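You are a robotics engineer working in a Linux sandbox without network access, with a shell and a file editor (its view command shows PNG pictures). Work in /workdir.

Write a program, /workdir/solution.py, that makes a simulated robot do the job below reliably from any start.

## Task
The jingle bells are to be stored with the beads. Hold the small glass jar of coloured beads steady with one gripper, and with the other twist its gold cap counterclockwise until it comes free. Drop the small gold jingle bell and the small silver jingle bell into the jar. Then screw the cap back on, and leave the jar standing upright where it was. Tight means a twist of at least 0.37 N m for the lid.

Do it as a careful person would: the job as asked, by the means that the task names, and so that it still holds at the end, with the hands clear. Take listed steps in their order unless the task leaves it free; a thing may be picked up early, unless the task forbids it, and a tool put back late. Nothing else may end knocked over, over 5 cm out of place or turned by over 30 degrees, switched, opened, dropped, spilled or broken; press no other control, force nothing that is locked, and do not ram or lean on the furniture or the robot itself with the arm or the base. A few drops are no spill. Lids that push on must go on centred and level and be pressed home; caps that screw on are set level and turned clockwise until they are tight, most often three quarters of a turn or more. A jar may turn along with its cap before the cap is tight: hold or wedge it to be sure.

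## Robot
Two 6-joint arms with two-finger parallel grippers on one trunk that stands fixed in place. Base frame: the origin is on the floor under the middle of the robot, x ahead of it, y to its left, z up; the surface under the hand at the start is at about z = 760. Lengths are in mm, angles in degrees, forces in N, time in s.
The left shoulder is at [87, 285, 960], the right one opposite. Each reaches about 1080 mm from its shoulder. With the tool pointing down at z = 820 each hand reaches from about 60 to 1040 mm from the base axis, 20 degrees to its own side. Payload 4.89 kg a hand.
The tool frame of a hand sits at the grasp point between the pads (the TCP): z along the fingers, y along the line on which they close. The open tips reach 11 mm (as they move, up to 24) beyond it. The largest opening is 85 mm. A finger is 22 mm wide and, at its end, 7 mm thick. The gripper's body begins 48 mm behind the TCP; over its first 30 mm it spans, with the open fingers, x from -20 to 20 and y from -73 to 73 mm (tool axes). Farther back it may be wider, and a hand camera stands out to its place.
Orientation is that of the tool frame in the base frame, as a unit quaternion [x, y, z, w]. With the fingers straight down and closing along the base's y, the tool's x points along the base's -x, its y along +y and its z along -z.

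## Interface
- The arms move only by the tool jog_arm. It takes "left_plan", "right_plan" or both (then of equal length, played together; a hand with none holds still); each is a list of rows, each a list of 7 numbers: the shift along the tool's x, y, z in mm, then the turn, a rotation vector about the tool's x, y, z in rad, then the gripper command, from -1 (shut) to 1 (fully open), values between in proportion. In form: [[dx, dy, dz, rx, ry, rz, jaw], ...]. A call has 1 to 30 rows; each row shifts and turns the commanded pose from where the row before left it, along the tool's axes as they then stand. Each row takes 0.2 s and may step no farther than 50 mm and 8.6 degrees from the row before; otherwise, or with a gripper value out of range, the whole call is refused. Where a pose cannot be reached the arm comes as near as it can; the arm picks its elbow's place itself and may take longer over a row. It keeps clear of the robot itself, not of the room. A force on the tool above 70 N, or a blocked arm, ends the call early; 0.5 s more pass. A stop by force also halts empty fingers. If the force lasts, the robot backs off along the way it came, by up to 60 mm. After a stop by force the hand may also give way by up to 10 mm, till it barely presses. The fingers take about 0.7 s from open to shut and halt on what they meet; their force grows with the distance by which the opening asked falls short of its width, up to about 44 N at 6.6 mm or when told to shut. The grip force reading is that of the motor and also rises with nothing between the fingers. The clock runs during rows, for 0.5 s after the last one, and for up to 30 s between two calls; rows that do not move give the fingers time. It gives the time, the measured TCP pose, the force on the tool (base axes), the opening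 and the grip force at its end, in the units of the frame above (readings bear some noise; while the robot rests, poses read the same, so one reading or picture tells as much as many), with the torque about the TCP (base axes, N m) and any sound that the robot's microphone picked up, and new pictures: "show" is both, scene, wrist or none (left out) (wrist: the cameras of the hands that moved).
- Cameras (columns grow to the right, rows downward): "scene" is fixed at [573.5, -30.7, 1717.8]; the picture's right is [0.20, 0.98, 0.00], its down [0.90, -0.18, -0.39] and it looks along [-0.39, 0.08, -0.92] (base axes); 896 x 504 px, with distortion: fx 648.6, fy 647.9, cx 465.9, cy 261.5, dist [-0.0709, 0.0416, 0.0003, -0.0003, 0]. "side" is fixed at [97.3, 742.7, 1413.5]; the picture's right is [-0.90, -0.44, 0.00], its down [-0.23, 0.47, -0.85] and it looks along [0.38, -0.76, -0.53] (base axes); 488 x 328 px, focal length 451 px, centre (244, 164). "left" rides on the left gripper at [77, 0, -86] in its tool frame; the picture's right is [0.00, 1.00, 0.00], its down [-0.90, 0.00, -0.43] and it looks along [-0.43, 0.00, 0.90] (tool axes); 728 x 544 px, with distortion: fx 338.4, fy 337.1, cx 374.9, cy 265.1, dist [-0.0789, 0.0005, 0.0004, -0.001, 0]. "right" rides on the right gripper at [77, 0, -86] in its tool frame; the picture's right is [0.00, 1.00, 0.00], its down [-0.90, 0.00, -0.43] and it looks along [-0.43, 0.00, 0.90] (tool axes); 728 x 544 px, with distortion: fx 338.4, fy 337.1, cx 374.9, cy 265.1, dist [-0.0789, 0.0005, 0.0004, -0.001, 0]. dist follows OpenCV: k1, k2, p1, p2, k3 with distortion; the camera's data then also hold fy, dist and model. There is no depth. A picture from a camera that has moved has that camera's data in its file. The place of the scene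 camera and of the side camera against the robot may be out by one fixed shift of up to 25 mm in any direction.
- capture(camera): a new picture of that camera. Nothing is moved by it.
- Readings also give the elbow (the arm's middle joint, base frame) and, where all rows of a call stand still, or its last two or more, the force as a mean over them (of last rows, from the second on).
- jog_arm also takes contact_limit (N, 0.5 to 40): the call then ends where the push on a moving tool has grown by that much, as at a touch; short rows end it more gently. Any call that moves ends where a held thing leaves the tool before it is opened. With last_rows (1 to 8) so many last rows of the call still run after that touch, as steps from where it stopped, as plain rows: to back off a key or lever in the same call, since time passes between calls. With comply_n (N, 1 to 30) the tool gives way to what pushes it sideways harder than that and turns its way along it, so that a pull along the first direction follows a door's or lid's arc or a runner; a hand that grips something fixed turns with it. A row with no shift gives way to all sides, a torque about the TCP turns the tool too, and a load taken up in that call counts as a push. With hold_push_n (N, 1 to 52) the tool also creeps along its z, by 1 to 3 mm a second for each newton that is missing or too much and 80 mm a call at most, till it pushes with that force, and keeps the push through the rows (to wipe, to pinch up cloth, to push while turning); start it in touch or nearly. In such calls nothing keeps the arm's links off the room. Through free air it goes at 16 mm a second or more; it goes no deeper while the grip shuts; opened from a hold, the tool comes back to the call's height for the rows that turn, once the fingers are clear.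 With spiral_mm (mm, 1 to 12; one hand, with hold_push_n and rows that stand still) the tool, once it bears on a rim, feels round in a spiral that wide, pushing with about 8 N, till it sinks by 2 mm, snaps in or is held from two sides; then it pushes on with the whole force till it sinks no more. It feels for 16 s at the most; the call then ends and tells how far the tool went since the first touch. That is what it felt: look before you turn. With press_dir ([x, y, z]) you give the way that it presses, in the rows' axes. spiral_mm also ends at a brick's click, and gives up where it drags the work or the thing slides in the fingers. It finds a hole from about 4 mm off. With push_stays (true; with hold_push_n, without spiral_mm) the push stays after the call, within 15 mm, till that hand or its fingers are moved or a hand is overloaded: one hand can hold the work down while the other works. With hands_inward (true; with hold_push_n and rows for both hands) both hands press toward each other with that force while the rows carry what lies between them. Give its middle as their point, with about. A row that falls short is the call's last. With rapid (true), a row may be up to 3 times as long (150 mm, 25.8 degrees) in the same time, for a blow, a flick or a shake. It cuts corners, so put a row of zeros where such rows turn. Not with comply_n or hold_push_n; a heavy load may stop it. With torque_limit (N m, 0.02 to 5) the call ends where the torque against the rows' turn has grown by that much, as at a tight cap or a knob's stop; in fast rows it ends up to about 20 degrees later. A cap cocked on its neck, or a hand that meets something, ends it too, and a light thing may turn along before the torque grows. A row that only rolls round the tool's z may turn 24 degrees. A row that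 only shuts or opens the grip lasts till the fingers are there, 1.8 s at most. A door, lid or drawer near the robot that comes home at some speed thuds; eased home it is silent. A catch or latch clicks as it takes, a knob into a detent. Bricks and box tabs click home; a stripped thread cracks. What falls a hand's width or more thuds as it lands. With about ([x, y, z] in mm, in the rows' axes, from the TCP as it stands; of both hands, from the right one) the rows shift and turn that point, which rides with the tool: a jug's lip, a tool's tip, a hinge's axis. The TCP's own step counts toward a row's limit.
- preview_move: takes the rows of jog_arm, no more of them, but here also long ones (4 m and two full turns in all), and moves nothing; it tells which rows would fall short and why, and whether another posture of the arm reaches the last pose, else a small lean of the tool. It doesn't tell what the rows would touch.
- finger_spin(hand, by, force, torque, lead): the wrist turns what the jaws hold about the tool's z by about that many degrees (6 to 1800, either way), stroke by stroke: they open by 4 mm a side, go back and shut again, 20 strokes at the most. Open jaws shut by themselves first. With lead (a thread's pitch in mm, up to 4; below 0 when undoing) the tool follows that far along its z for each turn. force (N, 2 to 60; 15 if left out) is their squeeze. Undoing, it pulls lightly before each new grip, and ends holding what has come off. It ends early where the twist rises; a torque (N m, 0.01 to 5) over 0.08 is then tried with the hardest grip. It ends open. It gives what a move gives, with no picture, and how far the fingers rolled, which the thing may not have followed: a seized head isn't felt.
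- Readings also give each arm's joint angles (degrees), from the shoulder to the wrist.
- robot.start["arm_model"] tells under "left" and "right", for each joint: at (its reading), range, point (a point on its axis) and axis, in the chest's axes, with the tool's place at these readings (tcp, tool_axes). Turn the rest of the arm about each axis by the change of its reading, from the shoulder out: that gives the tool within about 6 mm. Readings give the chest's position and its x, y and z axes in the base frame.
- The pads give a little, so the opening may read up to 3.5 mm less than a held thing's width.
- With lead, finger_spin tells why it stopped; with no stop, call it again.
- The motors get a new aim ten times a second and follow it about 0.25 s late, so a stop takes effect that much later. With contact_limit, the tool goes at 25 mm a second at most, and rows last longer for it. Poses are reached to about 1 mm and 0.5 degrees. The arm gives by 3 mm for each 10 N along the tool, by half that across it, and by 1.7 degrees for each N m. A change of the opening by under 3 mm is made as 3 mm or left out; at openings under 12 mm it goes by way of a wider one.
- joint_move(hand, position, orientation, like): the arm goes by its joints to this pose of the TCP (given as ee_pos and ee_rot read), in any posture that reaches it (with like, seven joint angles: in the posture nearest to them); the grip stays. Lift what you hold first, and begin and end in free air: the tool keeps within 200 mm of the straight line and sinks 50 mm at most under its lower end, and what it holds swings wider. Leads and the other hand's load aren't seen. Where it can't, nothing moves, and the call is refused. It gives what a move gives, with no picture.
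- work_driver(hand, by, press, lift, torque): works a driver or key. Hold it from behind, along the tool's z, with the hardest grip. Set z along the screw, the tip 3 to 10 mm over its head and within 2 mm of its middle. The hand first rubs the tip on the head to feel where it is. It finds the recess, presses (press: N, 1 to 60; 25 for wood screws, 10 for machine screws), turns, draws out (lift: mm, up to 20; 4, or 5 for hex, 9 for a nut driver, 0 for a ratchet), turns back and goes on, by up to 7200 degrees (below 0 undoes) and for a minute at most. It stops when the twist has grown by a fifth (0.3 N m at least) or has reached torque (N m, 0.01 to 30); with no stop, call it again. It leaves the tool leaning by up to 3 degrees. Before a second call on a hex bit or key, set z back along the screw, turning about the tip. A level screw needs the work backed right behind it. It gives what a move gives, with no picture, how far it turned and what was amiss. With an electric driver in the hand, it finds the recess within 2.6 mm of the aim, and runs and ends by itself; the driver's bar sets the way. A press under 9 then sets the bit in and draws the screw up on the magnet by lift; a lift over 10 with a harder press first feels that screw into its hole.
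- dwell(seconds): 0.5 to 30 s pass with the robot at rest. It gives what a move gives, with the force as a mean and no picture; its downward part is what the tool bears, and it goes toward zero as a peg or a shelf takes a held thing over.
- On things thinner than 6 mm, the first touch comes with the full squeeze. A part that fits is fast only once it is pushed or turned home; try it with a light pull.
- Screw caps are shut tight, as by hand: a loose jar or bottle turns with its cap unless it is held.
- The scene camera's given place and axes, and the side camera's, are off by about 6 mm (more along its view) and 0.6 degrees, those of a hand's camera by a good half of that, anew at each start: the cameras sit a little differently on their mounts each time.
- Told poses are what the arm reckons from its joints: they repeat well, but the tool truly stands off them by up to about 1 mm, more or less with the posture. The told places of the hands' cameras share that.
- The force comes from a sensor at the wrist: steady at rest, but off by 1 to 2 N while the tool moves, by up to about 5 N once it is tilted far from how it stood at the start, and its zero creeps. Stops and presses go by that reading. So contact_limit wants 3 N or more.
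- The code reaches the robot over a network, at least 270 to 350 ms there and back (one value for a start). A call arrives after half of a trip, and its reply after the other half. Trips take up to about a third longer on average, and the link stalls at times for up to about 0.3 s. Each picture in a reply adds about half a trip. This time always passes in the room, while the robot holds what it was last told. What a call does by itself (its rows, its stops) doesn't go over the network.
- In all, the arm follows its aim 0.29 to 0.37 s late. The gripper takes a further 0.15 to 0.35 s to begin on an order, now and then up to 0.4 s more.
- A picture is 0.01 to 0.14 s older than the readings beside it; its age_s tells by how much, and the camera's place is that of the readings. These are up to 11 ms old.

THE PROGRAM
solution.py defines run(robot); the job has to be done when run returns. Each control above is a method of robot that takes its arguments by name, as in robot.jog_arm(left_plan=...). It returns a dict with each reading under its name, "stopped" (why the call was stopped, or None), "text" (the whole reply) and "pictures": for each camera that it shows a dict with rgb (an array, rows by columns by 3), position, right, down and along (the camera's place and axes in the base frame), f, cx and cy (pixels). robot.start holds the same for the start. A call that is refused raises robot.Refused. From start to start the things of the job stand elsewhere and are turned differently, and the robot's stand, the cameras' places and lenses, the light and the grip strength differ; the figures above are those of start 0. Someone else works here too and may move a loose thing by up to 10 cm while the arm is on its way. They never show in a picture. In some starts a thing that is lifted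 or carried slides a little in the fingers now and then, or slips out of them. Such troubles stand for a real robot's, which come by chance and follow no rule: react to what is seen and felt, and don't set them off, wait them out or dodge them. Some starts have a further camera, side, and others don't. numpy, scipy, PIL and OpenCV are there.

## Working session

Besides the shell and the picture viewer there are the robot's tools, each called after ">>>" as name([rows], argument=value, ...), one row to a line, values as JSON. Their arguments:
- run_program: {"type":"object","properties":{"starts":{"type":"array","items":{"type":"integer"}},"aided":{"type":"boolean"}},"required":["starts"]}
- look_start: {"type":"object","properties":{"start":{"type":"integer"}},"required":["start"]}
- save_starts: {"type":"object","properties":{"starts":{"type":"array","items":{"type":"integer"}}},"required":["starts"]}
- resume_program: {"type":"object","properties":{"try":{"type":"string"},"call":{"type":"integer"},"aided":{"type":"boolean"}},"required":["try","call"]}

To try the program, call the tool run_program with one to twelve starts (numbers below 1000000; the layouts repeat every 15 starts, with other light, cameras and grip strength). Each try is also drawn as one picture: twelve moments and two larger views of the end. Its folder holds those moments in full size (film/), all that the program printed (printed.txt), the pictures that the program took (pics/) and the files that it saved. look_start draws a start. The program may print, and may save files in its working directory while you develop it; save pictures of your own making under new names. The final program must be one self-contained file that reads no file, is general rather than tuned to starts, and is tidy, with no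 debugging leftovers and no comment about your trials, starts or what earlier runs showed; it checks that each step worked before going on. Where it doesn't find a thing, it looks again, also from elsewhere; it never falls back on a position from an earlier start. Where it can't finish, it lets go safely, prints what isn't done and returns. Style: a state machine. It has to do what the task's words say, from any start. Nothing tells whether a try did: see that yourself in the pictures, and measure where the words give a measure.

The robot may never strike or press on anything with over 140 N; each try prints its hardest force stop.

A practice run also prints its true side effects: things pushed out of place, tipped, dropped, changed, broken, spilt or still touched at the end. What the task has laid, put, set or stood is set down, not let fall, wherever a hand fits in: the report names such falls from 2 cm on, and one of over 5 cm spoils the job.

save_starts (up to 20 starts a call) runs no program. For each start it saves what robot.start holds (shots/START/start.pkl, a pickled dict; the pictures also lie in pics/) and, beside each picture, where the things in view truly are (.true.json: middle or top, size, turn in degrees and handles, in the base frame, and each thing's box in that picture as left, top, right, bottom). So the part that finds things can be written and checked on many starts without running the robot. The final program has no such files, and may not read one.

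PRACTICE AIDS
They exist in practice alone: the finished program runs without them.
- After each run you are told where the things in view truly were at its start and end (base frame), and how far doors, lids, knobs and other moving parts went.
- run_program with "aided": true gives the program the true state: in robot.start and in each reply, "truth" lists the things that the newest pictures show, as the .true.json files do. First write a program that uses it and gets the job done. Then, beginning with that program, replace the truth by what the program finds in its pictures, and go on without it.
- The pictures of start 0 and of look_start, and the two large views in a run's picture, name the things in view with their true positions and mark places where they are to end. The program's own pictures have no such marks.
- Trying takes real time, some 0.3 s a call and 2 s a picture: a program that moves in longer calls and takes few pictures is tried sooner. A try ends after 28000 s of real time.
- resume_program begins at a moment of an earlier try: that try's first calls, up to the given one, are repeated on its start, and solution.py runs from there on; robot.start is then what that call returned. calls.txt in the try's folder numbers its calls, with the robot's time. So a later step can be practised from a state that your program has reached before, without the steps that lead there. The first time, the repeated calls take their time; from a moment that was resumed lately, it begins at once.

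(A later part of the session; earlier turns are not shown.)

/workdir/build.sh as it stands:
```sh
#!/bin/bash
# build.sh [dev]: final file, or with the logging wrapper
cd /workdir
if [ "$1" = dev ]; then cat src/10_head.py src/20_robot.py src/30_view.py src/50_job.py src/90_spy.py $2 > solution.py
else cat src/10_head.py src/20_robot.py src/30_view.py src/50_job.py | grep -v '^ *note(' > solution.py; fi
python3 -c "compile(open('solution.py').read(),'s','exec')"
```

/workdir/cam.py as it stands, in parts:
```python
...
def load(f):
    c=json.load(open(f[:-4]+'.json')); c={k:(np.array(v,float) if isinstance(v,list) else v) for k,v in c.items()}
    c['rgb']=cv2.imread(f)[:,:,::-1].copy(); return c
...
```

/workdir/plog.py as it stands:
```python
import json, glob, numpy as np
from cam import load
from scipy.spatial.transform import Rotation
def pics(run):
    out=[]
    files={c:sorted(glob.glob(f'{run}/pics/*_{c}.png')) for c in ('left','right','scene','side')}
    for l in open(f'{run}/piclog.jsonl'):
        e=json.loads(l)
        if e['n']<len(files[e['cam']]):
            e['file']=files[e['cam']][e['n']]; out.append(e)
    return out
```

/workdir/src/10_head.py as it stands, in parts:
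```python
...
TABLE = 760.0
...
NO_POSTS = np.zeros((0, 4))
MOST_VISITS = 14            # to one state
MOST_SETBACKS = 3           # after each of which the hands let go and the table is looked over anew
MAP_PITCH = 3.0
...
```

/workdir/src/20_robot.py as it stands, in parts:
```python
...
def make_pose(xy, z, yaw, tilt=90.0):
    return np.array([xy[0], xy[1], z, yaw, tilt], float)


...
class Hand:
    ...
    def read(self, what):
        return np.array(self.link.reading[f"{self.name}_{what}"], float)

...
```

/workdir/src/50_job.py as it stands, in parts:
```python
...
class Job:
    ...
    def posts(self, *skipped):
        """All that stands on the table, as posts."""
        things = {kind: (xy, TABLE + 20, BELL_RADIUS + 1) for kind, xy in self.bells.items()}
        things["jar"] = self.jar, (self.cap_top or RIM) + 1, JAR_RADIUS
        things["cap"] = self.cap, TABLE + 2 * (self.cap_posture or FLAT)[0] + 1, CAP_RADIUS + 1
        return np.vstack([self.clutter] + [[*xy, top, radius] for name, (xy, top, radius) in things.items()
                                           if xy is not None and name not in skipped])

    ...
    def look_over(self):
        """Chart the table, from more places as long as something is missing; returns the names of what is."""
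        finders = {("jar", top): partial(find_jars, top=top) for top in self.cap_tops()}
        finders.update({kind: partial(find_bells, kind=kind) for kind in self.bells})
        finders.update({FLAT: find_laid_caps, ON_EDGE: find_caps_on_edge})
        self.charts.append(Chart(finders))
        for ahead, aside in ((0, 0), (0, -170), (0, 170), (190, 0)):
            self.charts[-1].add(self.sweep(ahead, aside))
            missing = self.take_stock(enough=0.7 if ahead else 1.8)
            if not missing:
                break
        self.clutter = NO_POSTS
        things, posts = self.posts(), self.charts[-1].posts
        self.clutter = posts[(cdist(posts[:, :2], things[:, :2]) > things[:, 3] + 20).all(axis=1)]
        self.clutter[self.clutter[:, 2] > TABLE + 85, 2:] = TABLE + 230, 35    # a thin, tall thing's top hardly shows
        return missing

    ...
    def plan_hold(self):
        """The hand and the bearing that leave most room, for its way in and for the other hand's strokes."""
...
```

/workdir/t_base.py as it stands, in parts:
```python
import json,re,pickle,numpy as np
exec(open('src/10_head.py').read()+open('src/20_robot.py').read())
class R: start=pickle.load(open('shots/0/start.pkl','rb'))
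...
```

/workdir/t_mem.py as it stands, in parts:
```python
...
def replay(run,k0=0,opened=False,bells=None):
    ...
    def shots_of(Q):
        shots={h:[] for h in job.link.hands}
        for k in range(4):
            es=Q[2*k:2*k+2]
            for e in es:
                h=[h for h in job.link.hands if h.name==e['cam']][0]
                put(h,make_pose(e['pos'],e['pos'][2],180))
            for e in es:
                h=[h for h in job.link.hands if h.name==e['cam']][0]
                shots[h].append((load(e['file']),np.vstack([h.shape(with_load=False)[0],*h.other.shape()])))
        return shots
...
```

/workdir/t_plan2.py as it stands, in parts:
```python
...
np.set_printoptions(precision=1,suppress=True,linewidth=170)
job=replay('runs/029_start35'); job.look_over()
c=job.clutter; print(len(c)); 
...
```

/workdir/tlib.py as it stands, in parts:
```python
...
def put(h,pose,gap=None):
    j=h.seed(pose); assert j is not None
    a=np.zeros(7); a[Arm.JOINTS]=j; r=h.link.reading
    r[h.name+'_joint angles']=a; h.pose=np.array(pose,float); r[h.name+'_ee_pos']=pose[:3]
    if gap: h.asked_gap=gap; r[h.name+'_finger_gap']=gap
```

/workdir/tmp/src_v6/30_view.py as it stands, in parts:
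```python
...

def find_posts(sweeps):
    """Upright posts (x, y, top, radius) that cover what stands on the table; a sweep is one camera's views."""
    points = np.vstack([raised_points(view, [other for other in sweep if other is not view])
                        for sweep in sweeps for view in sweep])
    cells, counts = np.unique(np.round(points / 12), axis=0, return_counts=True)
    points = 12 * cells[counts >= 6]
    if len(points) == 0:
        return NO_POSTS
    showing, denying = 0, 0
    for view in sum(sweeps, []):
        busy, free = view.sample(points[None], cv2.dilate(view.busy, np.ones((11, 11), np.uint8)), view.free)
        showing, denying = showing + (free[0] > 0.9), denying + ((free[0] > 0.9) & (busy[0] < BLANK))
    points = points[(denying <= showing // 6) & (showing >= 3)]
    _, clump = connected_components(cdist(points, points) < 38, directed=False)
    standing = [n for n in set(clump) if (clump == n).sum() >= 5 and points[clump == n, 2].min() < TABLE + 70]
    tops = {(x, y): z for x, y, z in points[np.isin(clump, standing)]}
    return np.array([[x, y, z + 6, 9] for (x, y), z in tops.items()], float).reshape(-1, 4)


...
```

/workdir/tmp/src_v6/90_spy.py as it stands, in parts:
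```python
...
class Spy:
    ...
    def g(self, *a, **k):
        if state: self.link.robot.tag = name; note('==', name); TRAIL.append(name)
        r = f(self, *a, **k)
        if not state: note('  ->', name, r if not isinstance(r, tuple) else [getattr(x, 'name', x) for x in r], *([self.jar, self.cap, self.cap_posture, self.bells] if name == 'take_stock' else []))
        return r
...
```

```bash
cd /workdir; ls runs/031_start35; grep "plan_hold" runs/031_start35/log.txt; cat tlib.py; cat src/90_spy.py | sed -n 1,75p
```

```text
calls.txt
film
film.png
log.txt
piclog.jsonl
pics
printed.txt
solution.py
  -> plan_hold ['left', np.float64(232.5)]
"""offline Job with a fake robot"""
import pickle,numpy as np
def note(*a): pass
exec(''.join(open(f'src/{f}.py').read() for f in('10_head','20_robot','30_view','50_job')))
class Fake:
    Refused=KeyError
    def __init__(s,n=0): s.start=pickle.load(open(f'shots/{n}/start.pkl','rb'))
def put(h,pose,gap=None):
    j=h.seed(pose); assert j is not None
    a=np.zeros(7); a[Arm.JOINTS]=j; r=h.link.reading
    r[h.name+'_joint angles']=a; h.pose=np.array(pose,float); r[h.name+'_ee_pos']=pose[:3]
    if gap: h.asked_gap=gap; r[h.name+'_finger_gap']=gap


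import json, time
LOG = open('log.txt', 'w')
def note(*a):
    print(*[np.round(x, 2).tolist() if isinstance(x, (np.ndarray, float)) else x for x in a], file=LOG, flush=True)
class Spy:
    """dev only: logs calls, truth and pictures"""
    def __init__(s, robot):
        s.r, s.start, s.Refused = robot, robot.start, robot.Refused
        s.things, s.tag, s.count, s.n = {}, 'start', {}, 0
        s.log = open('piclog.jsonl', 'w'); s.last = robot.start
        s.note(robot.start)
    def note(s, r):
        seen = {}
        for t in r.get('truth', []):
            if 'centre' in t: seen.setdefault(t['name'], []).append(t)
        for n, ts in seen.items():
            if n not in ('bead jar', 'lid', 'jingle bell', 'bead bowl', 'ornament stand'): continue
            old = s.things.setdefault(n, [])
            D = lambda a, b: np.linalg.norm(np.subtract(a['centre'], b['centre']))
            if len(old) == 2 and len(ts) == 2:
                if D(old[0], ts[0]) + D(old[1], ts[1]) > D(old[0], ts[1]) + D(old[1], ts[0]): ts = ts[::-1]
                pairs = [(0, ts[0]), (1, ts[1])]
            elif len(old) < len(ts):
                s.things[n] = ts; continue
            else:
                pairs = [(int(np.argmin([D(o, t) for o in old])), t) for t in ts]
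            for i, t in pairs:
                if D(old[i], t) > 1.5 or abs(old[i]['tilt'] - t['tilt']) > 2:
                    note('   MOVED', n, i, old[i]['centre'], '->', t['centre'], 'tilt', t['tilt'])
                old[i] = t
        for c in r.get('pictures', {}):
            s.count[c] = s.count.get(c, -1) + 1
            k = c if c in ('left', 'right') else 'left'
            s.log.write(json.dumps(dict(cam=c, n=s.count[c], tag=s.tag, call=s.n, things=s.things, pos=s.last[k + '_ee_pos'], rot=s.last[k + '_ee_rot'], gap=s.last[k + '_finger_gap'])) + '\n'); s.log.flush()
    def __getattr__(s, name):
        def call(**k):
            r = getattr(s.r, name)(**k); s.n += 1
            if 'time' in r and name != 'capture':
                s.last = r
                extra = [l[:170] for l in r['text'].split('\n') if not l.startswith(('left_', 'right_', 'time', 'chest', 'left joints', 'right joints'))]
                for h in ('left', 'right'):
                    if h + '_plan' in k or name != 'jog_arm':
                        A = Rotation.from_quat(r[h + '_ee_rot']).as_matrix()
                        note(' #%d %.0fs %s n%d' % (s.n, r['time'], h[0], len(k.get(h + '_plan', []))), r[h + '_ee_pos'], 'yaw %.1f' % (np.degrees(np.arctan2(A[0, 1], -A[1, 1])) % 360), 'F', r[h + '_wrist_force'], 'T', r[h + '_torque'], 'gap', r[h + '_finger_gap'], ' '.join(extra))
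            s.note(r)
            return r
        return call
TRAIL = []
def _wrap(name, state):
    f = getattr(Job, name)
    def g(self, *a, **k):
        if state: self.link.robot.tag = name; note('==', name); TRAIL.append(name)
        r = f(self, *a, **k)
        if not state: note('  ->', name, r if not isinstance(r, tuple) else [getattr(x, 'name', x) for x in r], *([self.jar, self.cap, self.cap_posture, self.bells] if name == 'take_stock' else []))
        return r
    g.__name__ = name; setattr(Job, name, g)
for _n in ('survey recover_load feel_cap find_standing_cap tip_cap hold_jar aim_at_cap unscrew park_cap pick_bell drop_bell check_bell measure_neck fetch_cap set_cap check_cap tighten check_tight finish ' + globals().get('MORE_STATES', '')).split(): _wrap(_n, True)
for _n in 'sight measure take_stock plan_hold parking_pose bell_grasp tipping_place cap_grasps'.split(): _wrap(_n, False)
def run(robot):
    spy = Spy(robot)
    try: Job(spy).run()
    finally:
        t = ' '.join(TRAIL)
        for a, b in (('survey hold_jar aim_at_cap unscrew park_cap', 'OPEN'), ('pick_bell drop_bell check_bell', 'BELL'), ('measure_neck fetch_cap set_cap check_cap', 'CAP'), ('hold_jar aim_at_cap tighten check_tight finish', 'CLOSE')): t = t.replace(a, b)
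        print(t)
```

```bash
cd /workdir; python3 - <<'EOF'
s=open('t_mem.py').read()
s=s.replace("put(h,make_pose(e['pos'],e['pos'][2],180))","put(h,make_pose(e['pos'],e['pos'][2],180)); h.link.reading[h.name+'_ee_rot']=e['rot']; h.link.reading[h.name+'_finger_gap']=e['gap']")
open('t_mem.py','w').write(s)
EOF
cat > t_plan3.py <<'EOF'
from t_mem import *
np.set_printoptions(precision=0,suppress=True,linewidth=170)
for k0,op in ((0,False),(8,False),(16,True),(24,True)):
    job=replay('runs/029_start35',k0,op); 
    if op: job.charts=[None]; job.may_be_cap=lambda *a:True
    job.look_over(); c=job.clutter
    t=c[c[:,2]>900]; print(k0,len(c),job.jar,'tall',t[np.hypot(t[:,0]-572,t[:,1]+180)>90].tolist())
    n=c[np.hypot(*(c[:,:2]-job.jar).T)<170]; print('  near',n.tolist())
    print('  plan',job.plan_hold()[1])
EOF
python3 t_plan3.py
```

```text
0 233 [258. 137.] tall [[192.0, 132.0, 990.0, 35.0]]
  near [[192.0, 132.0, 990.0, 35.0]]
  plan 195.0
8 240 [258. 136.] tall []
  near []
  plan 232.5
16 246 [258. 135.] tall [[192.0, 132.0, 990.0, 35.0]]
  near [[192.0, 132.0, 990.0, 35.0]]
  plan 195.0
24 245 [259. 134.] tall []
  near []
  plan 232.5
```

```bash
cd /workdir; sed -n '/^def bare_radii/,$p' src/30_view.py; grep -n "\.posts\b[^(]" src/*.py; ls -d runs/0{10,11,14,15,16,17,19,20,27,29}_start* | wc -l; du -sh runs; df -h /workdir | tail -1; nproc
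```

```text
def bare_radii(view):
    """For each point of a grid over the work area, how far round it the view shows nothing but table."""
    busy, grey, gold, free = view.sample(level_grid(*WORK_AREA, TABLE, MAP_PITCH),
                                         view.busy, view.grey, view.gold, view.free)
    bare = (free > 0.9) & (busy < 2 * BLANK) & (grey > 0.45) & (np.abs(cv2.medianBlur(gold, 5)) < 0.09)
    return MAP_PITCH * cv2.distanceTransform(np.pad(bare, 1).astype(np.uint8), cv2.DIST_L2, 5)[1:-1, 1:-1]


class Chart:
    """What sweeps over the table have shown: the things looked for, the clutter and the bare places."""

    def __init__(self, finders):
        self.finders = finders
        self.sightings = {name: [] for name in finders}
        self.posts, self.bare = NO_POSTS, 0.0

    def add(self, sweeps):
        self.posts = np.vstack([self.posts, find_posts(sweeps)])
        for view in sum(sweeps, []):
            self.bare = np.maximum(self.bare, bare_radii(view))
            for name, find in self.finders.items():
                self.sightings[name].append([item for item in find(view, *WORK_AREA) if item[1] > 0.3])

    def weigh(self, name, guess):
        """The mean of the sightings of a thing near a place, and their summed sureness."""
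        near = [[item for item in items if np.linalg.norm(item[0] - guess) < 10] for items in self.sightings[name]]
        if not any(near):
            return guess, 0.0
        places, sures = zip(*(max(items, key=lambda item: item[1]) for items in near if items))
        return np.average(places, axis=0, weights=sures), float(np.sum(np.square(sures)))

    def agreed(self, name, plausible=None):
        """The place of a thing on which the views agree best, and their summed sureness."""
        options = [self.weigh(name, guess) for guess, _ in sum(self.sightings[name], [])]
        return max((option for option in options if not plausible or plausible(option[0])),
                   key=lambda option: option[1], default=(None, 0.0))

    def bare_round(self, xy):
        """How far round a place there is nothing but table."""
        column, row = np.clip((xy - WORK_AREA[0]) / MAP_PITCH, 0, np.array(self.bare.shape[::-1]) - 1)
        return self.bare[int(round(row)), int(round(column))]
src/30_view.py:361:        self.posts, self.bare = NO_POSTS, 0.0
src/30_view.py:364:        self.posts = np.vstack([self.posts, find_posts(sweeps)])
87
4.0G	runs
/dev/vda        252G  5.6G   76G   7% /
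2
```

```bash
cd /workdir; python3 - <<'EOF'
p='src/30_view.py'
s=open(p).read()
def rep(old,new):
    global s
    assert s.count(old)==1,(s.count(old),old)
    s=s.replace(old,new)
rep('''def find_posts(sweeps):
    """Upright posts (x, y, top, radius) that cover what stands on the table; a sweep is one camera's views."""
''','''def solid_points(sweeps):
    """Points above the table that the views agree on, on a coarse grid; a sweep is one camera's views."""
''')
rep('''    if len(points) == 0:
        return NO_POSTS
''','''    if len(points) == 0:
        return points
''')
rep('''    points = points[(denying <= showing // 6) & (showing >= 3)]
    _, clump''','''    return points[(denying <= showing // 6) & (showing >= 3)]


def find_posts(points, known):
    """Upright posts (x, y, top, radius) that cover what stands on the table besides the known things."""
    points = points[(cdist(points[:, :2], known[:, :2]) > known[:, 3] + 20).all(axis=1)]
    _, clump''')
rep('''    return np.array([[x, y, z + 6, 9] for (x, y), z in tops.items()], float).reshape(-1, 4)
''','''    posts = np.array([[x, y, z + 6, 9] for (x, y), z in tops.items()], float).reshape(-1, 4)
    posts[posts[:, 2] > TABLE + 85, 2:] = TABLE + 230, 35       # a thin, tall thing's top hardly shows
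    return posts
''')
rep('''        self.posts, self.bare = NO_POSTS, 0.0
''','''        self.points, self.bare = [], 0.0
''')
rep('''        self.posts = np.vstack([self.posts, find_posts(sweeps)])
''','''        self.points.append(solid_points(sweeps))
''')
open(p,'w').write(s)
p='src/50_job.py'
s=open(p).read()
rep('''        things, posts = self.posts(), self.charts[-1].posts
        self.clutter = posts[(cdist(posts[:, :2], things[:, :2]) > things[:, 3] + 20).all(axis=1)]
        self.clutter[self.clutter[:, 2] > TABLE + 85, 2:] = TABLE + 230, 35    # a thin, tall thing's top hardly shows
''','''        self.clutter = np.vstack([find_posts(points, self.posts()) for points in self.charts[-1].points])
''')
open(p,'w').write(s)
p='src/10_head.py'
s=open(p).read()
rep('MOST_SETBACKS = 3 ','MOST_SETBACKS = 5 ')
open(p,'w').write(s)
EOF
python3 -c "
from tlib import *
print(find_posts(np.zeros((0,3)),NO_POSTS).shape, find_posts(np.zeros((0,3)),np.array([[1,2,3,4.]])).shape, find_posts(np.array([[1,2,3.]]),NO_POSTS).shape)"
cat > t_scan.py <<'EOF'
from t_mem import *
import os
for run in sys.argv[1:]:
    out='tmp/scan/'+run.split('/')[-1]+'.pkl'
    if os.path.exists(out): continue
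    try:
        job=replay(run); job.look_over()
    except Exception as e: print(run,'ERR',repr(e)); continue
    c=job.clutter; job.clutter=NO_POSTS; known=job.posts(); job.clutter=c
    pickle.dump(dict(points=job.charts[-1].points,known=known,clutter=c,truth=job.truth,jar=job.jar,bells=job.bells),open(out,'wb'))
EOF
mkdir -p tmp/scan; L=$(ls -d runs/0{14,15,16,17,19,20,27,29}_start*); A=$(echo "$L" | awk 'NR%2'); B=$(echo "$L" | awk 'NR%2==0'); (OMP_NUM_THREADS=1 python3 t_scan.py $A &  OMP_NUM_THREADS=1 python3 t_scan.py $B; wait); ls tmp/scan | wc -l
```

```text
(0, 4) (0, 4) (0, 4)
73
```

```bash
cd /workdir; cat > t_scan2.py <<'EOF'
from tlib import *
import glob
np.set_printoptions(precision=0,suppress=True,linewidth=170)
def old(points,known):
    p=find_posts(points,NO_POSTS)
    # undo inflation for the distance test only (x, y are unchanged)
    return p[(cdist(p[:,:2],known[:,:2])>known[:,3]+20).all(axis=1)]
n_st=0
for f in sorted(glob.glob('tmp/scan/*.pkl')):
    d=pickle.load(open(f,'rb')); k=d['known']; new=d['clutter']; o=np.vstack([old(p,k) for p in d['points']])
    S={tuple(x) for x in new}; gone=[x for x in o if tuple(x) not in S]
    st=d['truth'].get('ornament stand'); bw=d['truth'].get('bead bowl')
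    front=new[(new[:,0]<470)]
    if bw: front=front[np.hypot(*(front[:,:2]-bw[0]['centre'][:2]).T)>80]
    tall=new[new[:,2]>900]; ns=(np.hypot(*(tall[:,:2]-st[0]['centre'][:2]).T)<80).sum() if st else -1
    if gone or len(front) or ns<3: print(f[9:-4],'jar',d['jar'],'gone',[g[:3].tolist() for g in gone][:6],'| left in front',len(front),front[:4,:3].tolist(),'| stand',ns)
EOF
python3 t_scan2.py
```

```text
029_start35 jar [258. 137.] gone [[192.0, 132.0, 990.0]] | left in front 0 [] | stand 11
```

```bash
cd /workdir; cp -r src tmp/src_v7; ./build.sh dev
```

```text
(no output)
```

>>> run_program(starts=[12,35,48,122,128,129,130,131,132,133], aided=true)

```text
start 12: the program ran to its end; ended at 426 s after 196 calls; force stops 0; side effects: none; picture: runs/032_start12/film.png
truly, at the start (base frame, mm): bead jar middle [228.0, -148.0, 804.0], turned -69.0 degrees; jingle bell middle [251.0, 31.0, 770.0], turned 164.0 degrees; jingle bell middle [214.0, -3.0, 770.0], turned 93.0 degrees; sponge middle [550.0, -500.0, 776.0]; rubber stamp middle [720.0, -380.0, 799.0], turned 158.0 degrees; star ornament middle [536.0, -395.0, 762.0], turned 110.0 degrees; ink pad middle [720.0, -500.0, 768.0], turned 90.0 degrees; bead bowl middle [598.0, -50.0, 783.0], turned 90.0 degrees; ornament stand middle [572.0, -230.0, 864.0], turned 90.0 degrees; gift box lid middle [720.0, -230.0, 769.0], turned 93.0 degrees; lid middle [228.0, -148.0, 844.0], turned -69.0 degrees; ruled index card middle [890.0, -450.0, 761.0], turned 79.0 degrees; pipe cleaner middle [603.0, 228.0, 763.0]; gift box middle [840.0, -230.0, 795.0], turned 90.0 degrees
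truly, at the end (base frame, mm): bead jar middle [228.0, -149.0, 804.0], turned -67.0 degrees; jingle bell middle [220.0, -158.0, 792.0], turned -110.0 degrees; jingle bell middle [244.0, -157.0, 794.0], turned 15.0 degrees; sponge middle [550.0, -500.0, 776.0]; star ornament middle [536.0, -395.0, 762.0], turned 110.0 degrees; ornament stand middle [572.0, -230.0, 864.0], turned 90.0 degrees; lid middle [228.0, -149.0, 844.0], turned -13.0 degrees; rubber stamp middle [720.0, -380.0, 799.0], turned 158.0 degrees; pipe cleaner middle [603.0, 228.0, 763.0]
Both bells are in the jar, and its cap is on with 0.65 N m.
OPEN BELL BELL measure_neck fetch_cap set_cap park_cap CAP CLOSE

start 35: the program ran to its end; ended at 373 s after 165 calls; force stops 0; side effects: none; picture: runs/032_start35/film.png
truly, at the start (base frame, mm): bead jar middle [257.0, 137.0, 804.0], turned 177.0 degrees; jingle bell middle [311.0, 9.0, 770.0], turned -29.0 degrees; jingle bell middle [352.0, -145.0, 770.0], turned -142.0 degrees; ornament stand middle [572.0, -180.0, 864.0], turned 90.0 degrees; bead bowl middle [502.0, 0.0, 783.0], turned 90.0 degrees; gift box lid middle [720.0, -180.0, 769.0], turned 93.0 degrees; star ornament middle [536.0, -345.0, 762.0], turned 110.0 degrees; rubber stamp middle [720.0, -330.0, 799.0], turned 158.0 degrees; pipe cleaner middle [603.0, 278.0, 763.0]; pipe cleaner middle [632.0, 277.0, 763.0]; mini pom-pom middle [758.0, 15.0, 771.0], turned 105.0 degrees; gift box middle [840.0, -180.0, 795.0], turned 90.0 degrees; sponge middle [550.0, -450.0, 776.0]; mini pom-pom middle [776.0, 11.0, 771.0], turned 110.0 degrees; mini pom-pom middle [766.0, 30.0, 771.0], turned 126.0 degrees; mini pom-pom middle [797.0, -12.0, 771.0],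 turned 127.0 degrees
truly, at the end (base frame, mm): bead jar middle [256.0, 138.0, 804.0], turned 177.0 degrees; jingle bell middle [253.0, 148.0, 791.0], turned 165.0 degrees; jingle bell middle [268.0, 121.0, 799.0], turned -74.0 degrees; sponge middle [550.0, -450.0, 776.0]; star ornament middle [536.0, -345.0, 762.0], turned 110.0 degrees; pipe cleaner middle [603.0, 278.0, 763.0]; lid middle [256.0, 138.0, 844.0], turned -131.0 degrees; pipe cleaner middle [632.0, 277.0, 763.0]
Both bells are in the jar, and its cap is on with 0.63 N m.
OPEN BELL BELL CAP CLOSE

start 48: the program ran to its end; ended at 359 s after 158 calls; force stops 0; side effects: none; picture: runs/032_start48/film.png
truly, at the start (base frame, mm): bead jar middle [314.0, 204.0, 804.0], turned -111.0 degrees; jingle bell middle [389.0, 92.0, 770.0], turned 56.0 degrees; jingle bell middle [295.0, -191.0, 770.0], turned -71.0 degrees; bead bowl middle [659.0, -50.0, 783.0], turned 90.0 degrees; lid middle [314.0, 204.0, 844.0], turned -111.0 degrees; ornament stand middle [622.0, -230.0, 864.0], turned 90.0 degrees; mini pom-pom middle [808.0, -34.0, 771.0], turned 105.0 degrees; mini pom-pom middle [816.0, -19.0, 771.0], turned 126.0 degrees; mini pom-pom middle [826.0, -39.0, 771.0], turned 110.0 degrees; mini pom-pom middle [827.0, -6.0, 771.0], turned 152.0 degrees; pipe cleaner middle [653.0, 228.0, 763.0]; coiling dowel middle [735.0, 180.0, 765.0], turned 94.0 degrees; mini pom-pom middle [833.0, -21.0, 771.0], turned 94.0 degrees; pipe cleaner middle [682.0, 228.0, 763.0]; mini pom-pom middle [845.0, -9.0, 771.0], turned 148.0 degrees; mini pom-pom middle [846.0, -34.0, 771.0], turned 133.0 degrees
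truly, at the end (base frame, mm): bead jar middle [314.0, 202.0, 804.0], turned -111.0 degrees; jingle bell middle [300.0, 203.0, 792.0], turned 27.0 degrees; jingle bell middle [310.0, 191.0, 797.0], turned -26.0 degrees; sponge middle [600.0, -500.0, 776.0]; lid middle [314.0, 202.0, 844.0], turned -59.0 degrees; star ornament middle [586.0, -395.0, 762.0], turned 110.0 degrees; yarn ball middle [679.0, 629.0, 806.0], turned 110.0 degrees
Both bells are in the jar, and its cap is on with 0.64 N m.
OPEN BELL BELL CAP CLOSE

start 122: the program ran to its end; ended at 355 s after 162 calls; force stops 0; side effects: none; picture: runs/032_start122/film.png
truly, at the start (base frame, mm): bead jar middle [307.0, 48.0, 804.0], turned -154.0 degrees; jingle bell middle [367.0, -218.0, 770.0], turned -112.0 degrees; jingle bell middle [323.0, -33.0, 770.0], turned 11.0 degrees; ornament stand middle [622.0, -180.0, 864.0], turned 90.0 degrees; pipe cleaner middle [653.0, 278.0, 763.0]; pipe cleaner middle [682.0, 277.0, 763.0]; star ornament middle [586.0, -345.0, 762.0], turned 110.0 degrees; coiling dowel middle [735.0, 230.0, 765.0], turned 94.0 degrees; lid middle [307.0, 48.0, 844.0], turned -154.0 degrees; bead bowl middle [694.0, 0.0, 783.0], turned 90.0 degrees
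truly, at the end (base frame, mm): bead jar middle [307.0, 47.0, 804.0], turned -154.0 degrees; jingle bell middle [297.0, 53.0, 791.0], turned -39.0 degrees; jingle bell middle [314.0, 32.0, 796.0], turned 131.0 degrees; sponge middle [600.0, -450.0, 776.0]; star ornament middle [586.0, -345.0, 762.0], turned 110.0 degrees; yarn ball middle [679.0, 679.0, 806.0], turned 110.0 degrees; pipe cleaner middle [653.0, 278.0, 763.0]
Both bells are in the jar, and its cap is on with 0.62 N m.
OPEN BELL BELL CAP CLOSE

start 128: the program ran to its end; ended at 372 s after 169 calls; force stops 0; side effects: none; picture: runs/032_start128/film.png
truly, at the start (base frame, mm): bead jar middle [293.0, -21.0, 804.0], turned -95.0 degrees; jingle bell middle [310.0, 34.0, 770.0], turned -179.0 degrees; jingle bell middle [419.0, -70.0, 770.0], turned 123.0 degrees; rubber stamp middle [770.0, -330.0, 799.0], turned 158.0 degrees; sponge middle [600.0, -450.0, 776.0]; star ornament middle [586.0, -345.0, 762.0], turned 110.0 degrees; ink pad middle [770.0, -450.0, 768.0], turned 90.0 degrees; ornament stand middle [622.0, -180.0, 864.0], turned 90.0 degrees; gift box lid middle [770.0, -180.0, 769.0], turned 93.0 degrees; bead bowl middle [501.0, 0.0, 783.0], turned 90.0 degrees; gift box middle [890.0, -180.0, 795.0], turned 90.0 degrees; pipe cleaner middle [653.0, 278.0, 763.0]; ruled index card middle [940.0, -400.0, 761.0], turned 79.0 degrees; lid middle [293.0, -21.0, 844.0], turned -95.0 degrees; pipe cleaner middle [682.0, 278.0, 763.0]; coiling dowel middle [735.0, 230.0, 765.0], turned 94.0 degrees
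truly, at the end (base frame, mm): bead jar middle [291.0, -21.0, 804.0], turned -96.0 degrees; jingle bell middle [281.0, -22.0, 791.0], turned 50.0 degrees; jingle bell middle [302.0, -28.0, 794.0], turned 48.0 degrees; sponge middle [600.0, -450.0, 776.0]; star ornament middle [586.0, -345.0, 762.0], turned 110.0 degrees; yarn ball middle [678.0, 679.0, 806.0], turned 110.0 degrees; pipe cleaner middle [653.0, 278.0, 763.0]
Both bells are in the jar, and its cap is on with 0.64 N m.
OPEN BELL BELL CAP CLOSE

start 129: the program ran to its end; ended at 376 s after 166 calls; force stops 0; side effects: none; picture: runs/032_start129/film.png
truly, at the start (base frame, mm): bead jar middle [314.0, 204.0, 804.0], turned -146.0 degrees; jingle bell middle [248.0, -39.0, 770.0], turned -156.0 degrees; jingle bell middle [504.0, 57.0, 770.0], turned -161.0 degrees; bead bowl middle [600.0, -33.0, 783.0], turned 90.0 degrees; ornament stand middle [622.0, -180.0, 864.0], turned 90.0 degrees; mini pom-pom middle [808.0, 15.0, 771.0], turned 105.0 degrees; lid middle [314.0, 204.0, 844.0], turned -146.0 degrees; mini pom-pom middle [816.0, 30.0, 771.0], turned 126.0 degrees; mini pom-pom middle [826.0, 11.0, 771.0], turned 110.0 degrees; mini pom-pom middle [827.0, 44.0, 771.0], turned 152.0 degrees; gift box lid middle [770.0, -180.0, 769.0], turned 93.0 degrees; mini pom-pom middle [833.0, 28.0, 771.0], turned 94.0 degrees; yarn ball middle [679.0, 679.0, 806.0], turned 110.0 degrees; pom-pom tray middle [840.0, 5.0, 771.0], turned 90.0 degrees; mini pom-pom middle [846.0, 16.0, 771.0], turned 133.0 degrees; mini pom-pom middle [847.0, -12.0, 771.0], turned 127.0 degrees
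truly, at the end (base frame, mm): bead jar middle [314.0, 204.0, 804.0], turned -145.0 degrees; jingle bell middle [306.0, 212.0, 790.0], turned 176.0 degrees; jingle bell middle [328.0, 210.0, 796.0], turned 93.0 degrees; sponge middle [600.0, -450.0, 776.0]; lid middle [314.0, 204.0, 844.0], turned -91.0 degrees; star ornament middle [586.0, -345.0, 762.0], turned 110.0 degrees
Both bells are in the jar, and its cap is on with 0.60 N m.
OPEN BELL BELL CAP CLOSE

start 130: the program ran to its end; ended at 459 s after 217 calls; force stops 0; side effects: none; picture: runs/032_start130/film.png
truly, at the start (base frame, mm): bead jar middle [468.0, 157.0, 804.0], turned -90.0 degrees; jingle bell middle [326.0, -118.0, 770.0], turned -147.0 degrees; jingle bell middle [325.0, -5.0, 770.0], turned 143.0 degrees; bead bowl middle [497.0, 0.0, 783.0], turned 90.0 degrees; ornament stand middle [622.0, -180.0, 864.0], turned 90.0 degrees; pipe cleaner middle [653.0, 278.0, 763.0]; pipe cleaner middle [682.0, 277.0, 763.0]; lid middle [468.0, 157.0, 844.0], turned -91.0 degrees; yarn ball middle [679.0, 679.0, 806.0], turned 110.0 degrees; coiling dowel middle [735.0, 230.0, 765.0], turned 94.0 degrees; yarn end middle [737.0, 652.0, 776.0]; gift box lid middle [770.0, -180.0, 769.0], turned 93.0 degrees; star ornament middle [586.0, -345.0, 762.0], turned 110.0 degrees; mini pom-pom middle [808.0, 15.0, 771.0], turned 105.0 degrees; wooden base middle [820.0, 190.0, 765.0], turned 90.0 degrees
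truly, at the end (base frame, mm): bead jar middle [468.0, 156.0, 804.0], turned -90.0 degrees; jingle bell middle [458.0, 151.0, 789.0], turned 80.0 degrees; jingle bell middle [479.0, 149.0, 793.0], turned 117.0 degrees; sponge middle [600.0, -450.0, 776.0]; star ornament middle [586.0, -345.0, 762.0], turned 110.0 degrees; lid middle [468.0, 156.0, 844.0], turned -85.0 degrees; yarn ball middle [679.0, 679.0, 806.0], turned 110.0 degrees
Both bells are in the jar, and its cap is on with 0.66 N m.
OPEN BELL BELL measure_neck fetch_cap set_cap park_cap measure_neck fetch_cap set_cap park_cap CAP CLOSE

start 131: the program ran to its end; ended at 364 s after 166 calls; force stops 0; side effects: none; picture: runs/032_start131/film.png
truly, at the start (base frame, mm): bead jar middle [418.0, 203.0, 804.0], turned 165.0 degrees; jingle bell middle [291.0, 136.0, 770.0], turned -6.0 degrees; jingle bell middle [318.0, 49.0, 770.0], turned -73.0 degrees; yarn ball middle [629.0, 679.0, 806.0], turned 110.0 degrees; yarn end middle [687.0, 652.0, 776.0]; lid middle [418.0, 203.0, 844.0], turned 165.0 degrees; bead bowl middle [667.0, 0.0, 783.0], turned 90.0 degrees; ornament stand middle [572.0, -180.0, 864.0], turned 90.0 degrees; pipe cleaner middle [603.0, 278.0, 763.0]; pipe cleaner middle [632.0, 277.0, 763.0]; pipe cleaner middle [874.0, 600.0, 763.0]
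truly, at the end (base frame, mm): bead jar middle [420.0, 202.0, 804.0], turned 165.0 degrees; jingle bell middle [416.0, 211.0, 792.0], turned 40.0 degrees; jingle bell middle [429.0, 195.0, 796.0], turned 105.0 degrees; sponge middle [550.0, -450.0, 776.0]; lid middle [420.0, 202.0, 844.0], turned -144.0 degrees; star ornament middle [536.0, -345.0, 762.0], turned 110.0 degrees; yarn ball middle [629.0, 679.0, 806.0], turned 110.0 degrees; pipe cleaner middle [603.0, 278.0, 763.0]; pipe cleaner middle [632.0, 277.0, 763.0]; yarn end middle [687.0, 652.0, 776.0]
truly, parts that move: brown first winding arch turns from 0 (shut) to 120 (open) degrees: 0 at the start, 0 to 0 on the way, 0 at the end
Both bells are in the jar, and its cap is on with 0.62 N m.
OPEN BELL BELL CAP CLOSE

start 132: the program ran to its end; ended at 380 s after 176 calls; force stops 0; side effects: none; picture: runs/032_start132/film.png
truly, at the start (base frame, mm): bead jar middle [228.0, -148.0, 804.0], turned -69.0 degrees; jingle bell middle [251.0, 31.0, 770.0], turned 164.0 degrees; jingle bell middle [214.0, -3.0, 770.0], turned 93.0 degrees; sponge middle [550.0, -500.0, 776.0]; star ornament middle [536.0, -395.0, 762.0], turned 110.0 degrees; rubber stamp middle [720.0, -380.0, 799.0], turned 158.0 degrees; bead bowl middle [598.0, -50.0, 783.0], turned 90.0 degrees; ornament stand middle [572.0, -230.0, 864.0], turned 90.0 degrees; ink pad middle [720.0, -500.0, 768.0], turned 90.0 degrees; lid middle [228.0, -148.0, 844.0], turned -69.0 degrees; gift box lid middle [720.0, -230.0, 769.0], turned 93.0 degrees; mini pom-pom middle [758.0, -35.0, 771.0], turned 105.0 degrees; pipe cleaner middle [603.0, 228.0, 763.0]; mini pom-pom middle [766.0, -20.0, 771.0], turned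 126.0 degrees; coiling dowel middle [685.0, 180.0, 765.0], turned 94.0 degrees
truly, at the end (base frame, mm): bead jar middle [226.0, -147.0, 804.0], turned -69.0 degrees; jingle bell middle [218.0, -156.0, 791.0], turned 128.0 degrees; jingle bell middle [241.0, -156.0, 794.0], turned 0.0 degrees; sponge middle [550.0, -500.0, 776.0]; star ornament middle [536.0, -395.0, 762.0], turned 110.0 degrees; yarn ball middle [629.0, 629.0, 806.0], turned 110.0 degrees; ornament stand middle [572.0, -230.0, 864.0], turned 90.0 degrees; lid middle [226.0, -147.0, 844.0], turned -16.0 degrees; rubber stamp middle [720.0, -380.0, 799.0], turned 158.0 degrees; pipe cleaner middle [603.0, 228.0, 763.0]
Both bells are in the jar, and its cap is on with 0.64 N m.
OPEN BELL BELL CAP CLOSE

start 133: the program ran to its end; ended at 359 s after 161 calls; force stops 0; side effects: none; picture: runs/032_start133/film.png
truly, at the start (base frame, mm): bead jar middle [353.0, 101.0, 804.0], turned 129.0 degrees; jingle bell middle [255.0, -113.0, 770.0], turned -86.0 degrees; jingle bell middle [435.0, -176.0, 770.0], turned -59.0 degrees; lid middle [353.0, 101.0, 844.0], turned 129.0 degrees; pipe cleaner middle [603.0, 278.0, 763.0]; pipe cleaner middle [632.0, 278.0, 763.0]; rubber stamp middle [720.0, -330.0, 799.0], turned 158.0 degrees; coiling dowel middle [685.0, 230.0, 765.0], turned 94.0 degrees; star ornament middle [536.0, -345.0, 762.0], turned 110.0 degrees; ornament stand middle [572.0, -180.0, 864.0], turned 90.0 degrees; sponge middle [550.0, -450.0, 776.0]; gift box lid middle [720.0, -180.0, 769.0], turned 93.0 degrees; bead bowl middle [621.0, 0.0, 783.0], turned 90.0 degrees; ink pad middle [720.0, -450.0, 768.0], turned 90.0 degrees; wooden base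 middle [770.0, 190.0, 765.0], turned 90.0 degrees; gift box middle [840.0, -180.0, 795.0], turned 90.0 degrees
truly, at the end (base frame, mm): bead jar middle [352.0, 101.0, 804.0], turned 128.0 degrees; jingle bell middle [360.0, 112.0, 790.0], turned -25.0 degrees; jingle bell middle [334.0, 96.0, 796.0], turned 34.0 degrees; sponge middle [550.0, -450.0, 776.0]; star ornament middle [536.0, -345.0, 762.0], turned 110.0 degrees; pipe cleaner middle [603.0, 278.0, 763.0]; pipe cleaner middle [632.0, 278.0, 763.0]; lid middle [352.0, 101.0, 844.0], turned 179.0 degrees
Both bells are in the jar, and its cap is on with 0.66 N m.
OPEN BELL BELL CAP CLOSE
```

```bash
cd /workdir && cat build.sh && wc -l src/* && grep -n "^set_cap\|^seated\|neck_shows" runs/032_start130/log.txt | head -40; python3 chk.py runs/032_* 2>&1 | tail -40
```

```text
#!/bin/bash
# build.sh [dev]: final file, or with the logging wrapper
cd /workdir
if [ "$1" = dev ]; then cat src/10_head.py src/20_robot.py src/30_view.py src/50_job.py src/90_spy.py $2 > solution.py
else cat src/10_head.py src/20_robot.py src/30_view.py src/50_job.py | grep -v '^ *note(' > solution.py; fi
python3 -c "compile(open('solution.py').read(),'s','exec')"
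   68 src/10_head.py
  338 src/20_robot.py
  394 src/30_view.py
  781 src/50_job.py
   67 src/90_spy.py
   78 src/95_inject.py
 1726 total
55:neck_shows [-0.91, -0.25] 0.8
127:set_cap 0.18
128:neck_shows [0.25, -0.34] 1.0
133:seated 7.53 857.7
170:set_cap 3.11
171:neck_shows [0.3, -0.41] 1.0
204:set_cap 0.7
205:neck_shows [0.66, -1.0] 1.0
215:seated 0.39 863.0
032_start12 stock[[250,30],[213,-4]] stock[[227,-147],[251,30],[213,-4]] unscrew:STOP stopped in row 4 (right hand): the force on the tool changed by as muc unscrew:STOP stopped in row 5 (right hand): the force on the tool changed by as muc unscrew:STOP stopped in row 2 (right hand): the force on the tool changed by as muc unscrew:STOP stopped in row 4 (right hand): the force on the tool changed by as muc unscrew:STOP stopped in row 2 (right hand): the force on the tool changed by as muc
032_start122 stock[[306,47],[367,-220],[321,-35]] unscrew:STOP stopped in row 5 (right hand): the force on the tool changed by as muc unscrew:STOP stopped in row 5 (right hand): the force on the tool changed by as muc unscrew:STOP stopped in row 2 (right hand): the force on the tool changed by as muc unscrew:STOP stopped in row 5 (right hand): the force on the tool changed by as muc
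032_start128 stock[[293,-20],[311,35],[418,-70]] unscrew:STOP stopped in row 5 (right hand): the force on the tool changed by as muc unscrew:STOP stopped in row 2 (right hand): the force on the tool changed by as muc unscrew:STOP stopped in row 3 (right hand): the force on the tool changed by as muc unscrew:STOP stopped in row 5 (right hand): the force on the tool changed by as muc
032_start129 stock[[314,204],[248,-40],[502,57]] unscrew:STOP stopped in row 5 (right hand): the force on the tool changed by as muc unscrew:STOP stopped in row 4 (right hand): the force on the tool changed by as muc unscrew:STOP stopped in row 5 (right hand): the force on the tool changed by as muc
032_start130 stock[[465,156],[324,-119],[323,-6]] unscrew:STOP stopped in row 5 (right hand): the force on the tool changed by as muc unscrew:STOP stopped in row 4 (right hand): the force on the tool changed by as muc unscrew:STOP stopped in row 4 (right hand): the force on the tool changed by as muc
032_start131 stock[[418,202],[291,135],[317,48]] unscrew:STOP stopped in row 5 (right hand): the force on the tool changed by as muc unscrew:STOP stopped in row 6 (right hand): the force on the tool changed by as muc unscrew:STOP stopped in row 4 (right hand): the force on the tool changed by as muc unscrew:STOP stopped in row 1 (right hand): the force on the tool changed by as muc
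032_start132 stock[[250,30],[211,-5]] stock[[227,-149],[250,30],[212,-4]] unscrew:STOP stopped in row 5 (right hand): the force on the tool changed by as muc unscrew:STOP stopped in row 4 (right hand): the force on the tool changed by as muc unscrew:STOP stopped in row 2 (right hand): the force on the tool changed by as muc unscrew:STOP stopped in row 4 (right hand): the force on the tool changed by as muc
032_start133 stock[[353,103],[255,-112],[435,-174]] unscrew:STOP stopped in row 5 (right hand): the force on the tool changed by as muc unscrew:STOP stopped in row 5 (right hand): the force on the tool changed by as muc unscrew:STOP stopped in row 5 (right hand): the force on the tool changed by as muc unscrew:STOP stopped in row 1 (right hand): the force on the tool changed by as muc
032_start35 stock[[258,137],[312,8],[352,-148]] unscrew:STOP stopped in row 5 (right hand): the force on the tool changed by as muc unscrew:STOP stopped in row 5 (right hand): the force on the tool changed by as muc unscrew:STOP stopped in row 5 (right hand): the force on the tool changed by as muc
032_start48 stock[[313,205],[388,93],[294,-190]] unscrew:STOP stopped in row 5 (right hand): the force on the tool changed by as muc unscrew:STOP stopped in row 5 (right hand): the force on the tool changed by as muc unscrew:STOP stopped in row 1 (right hand): the force on the tool changed by as muc unscrew:STOP stopped in row 1 (right hand): the force on the tool changed by as muc
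```

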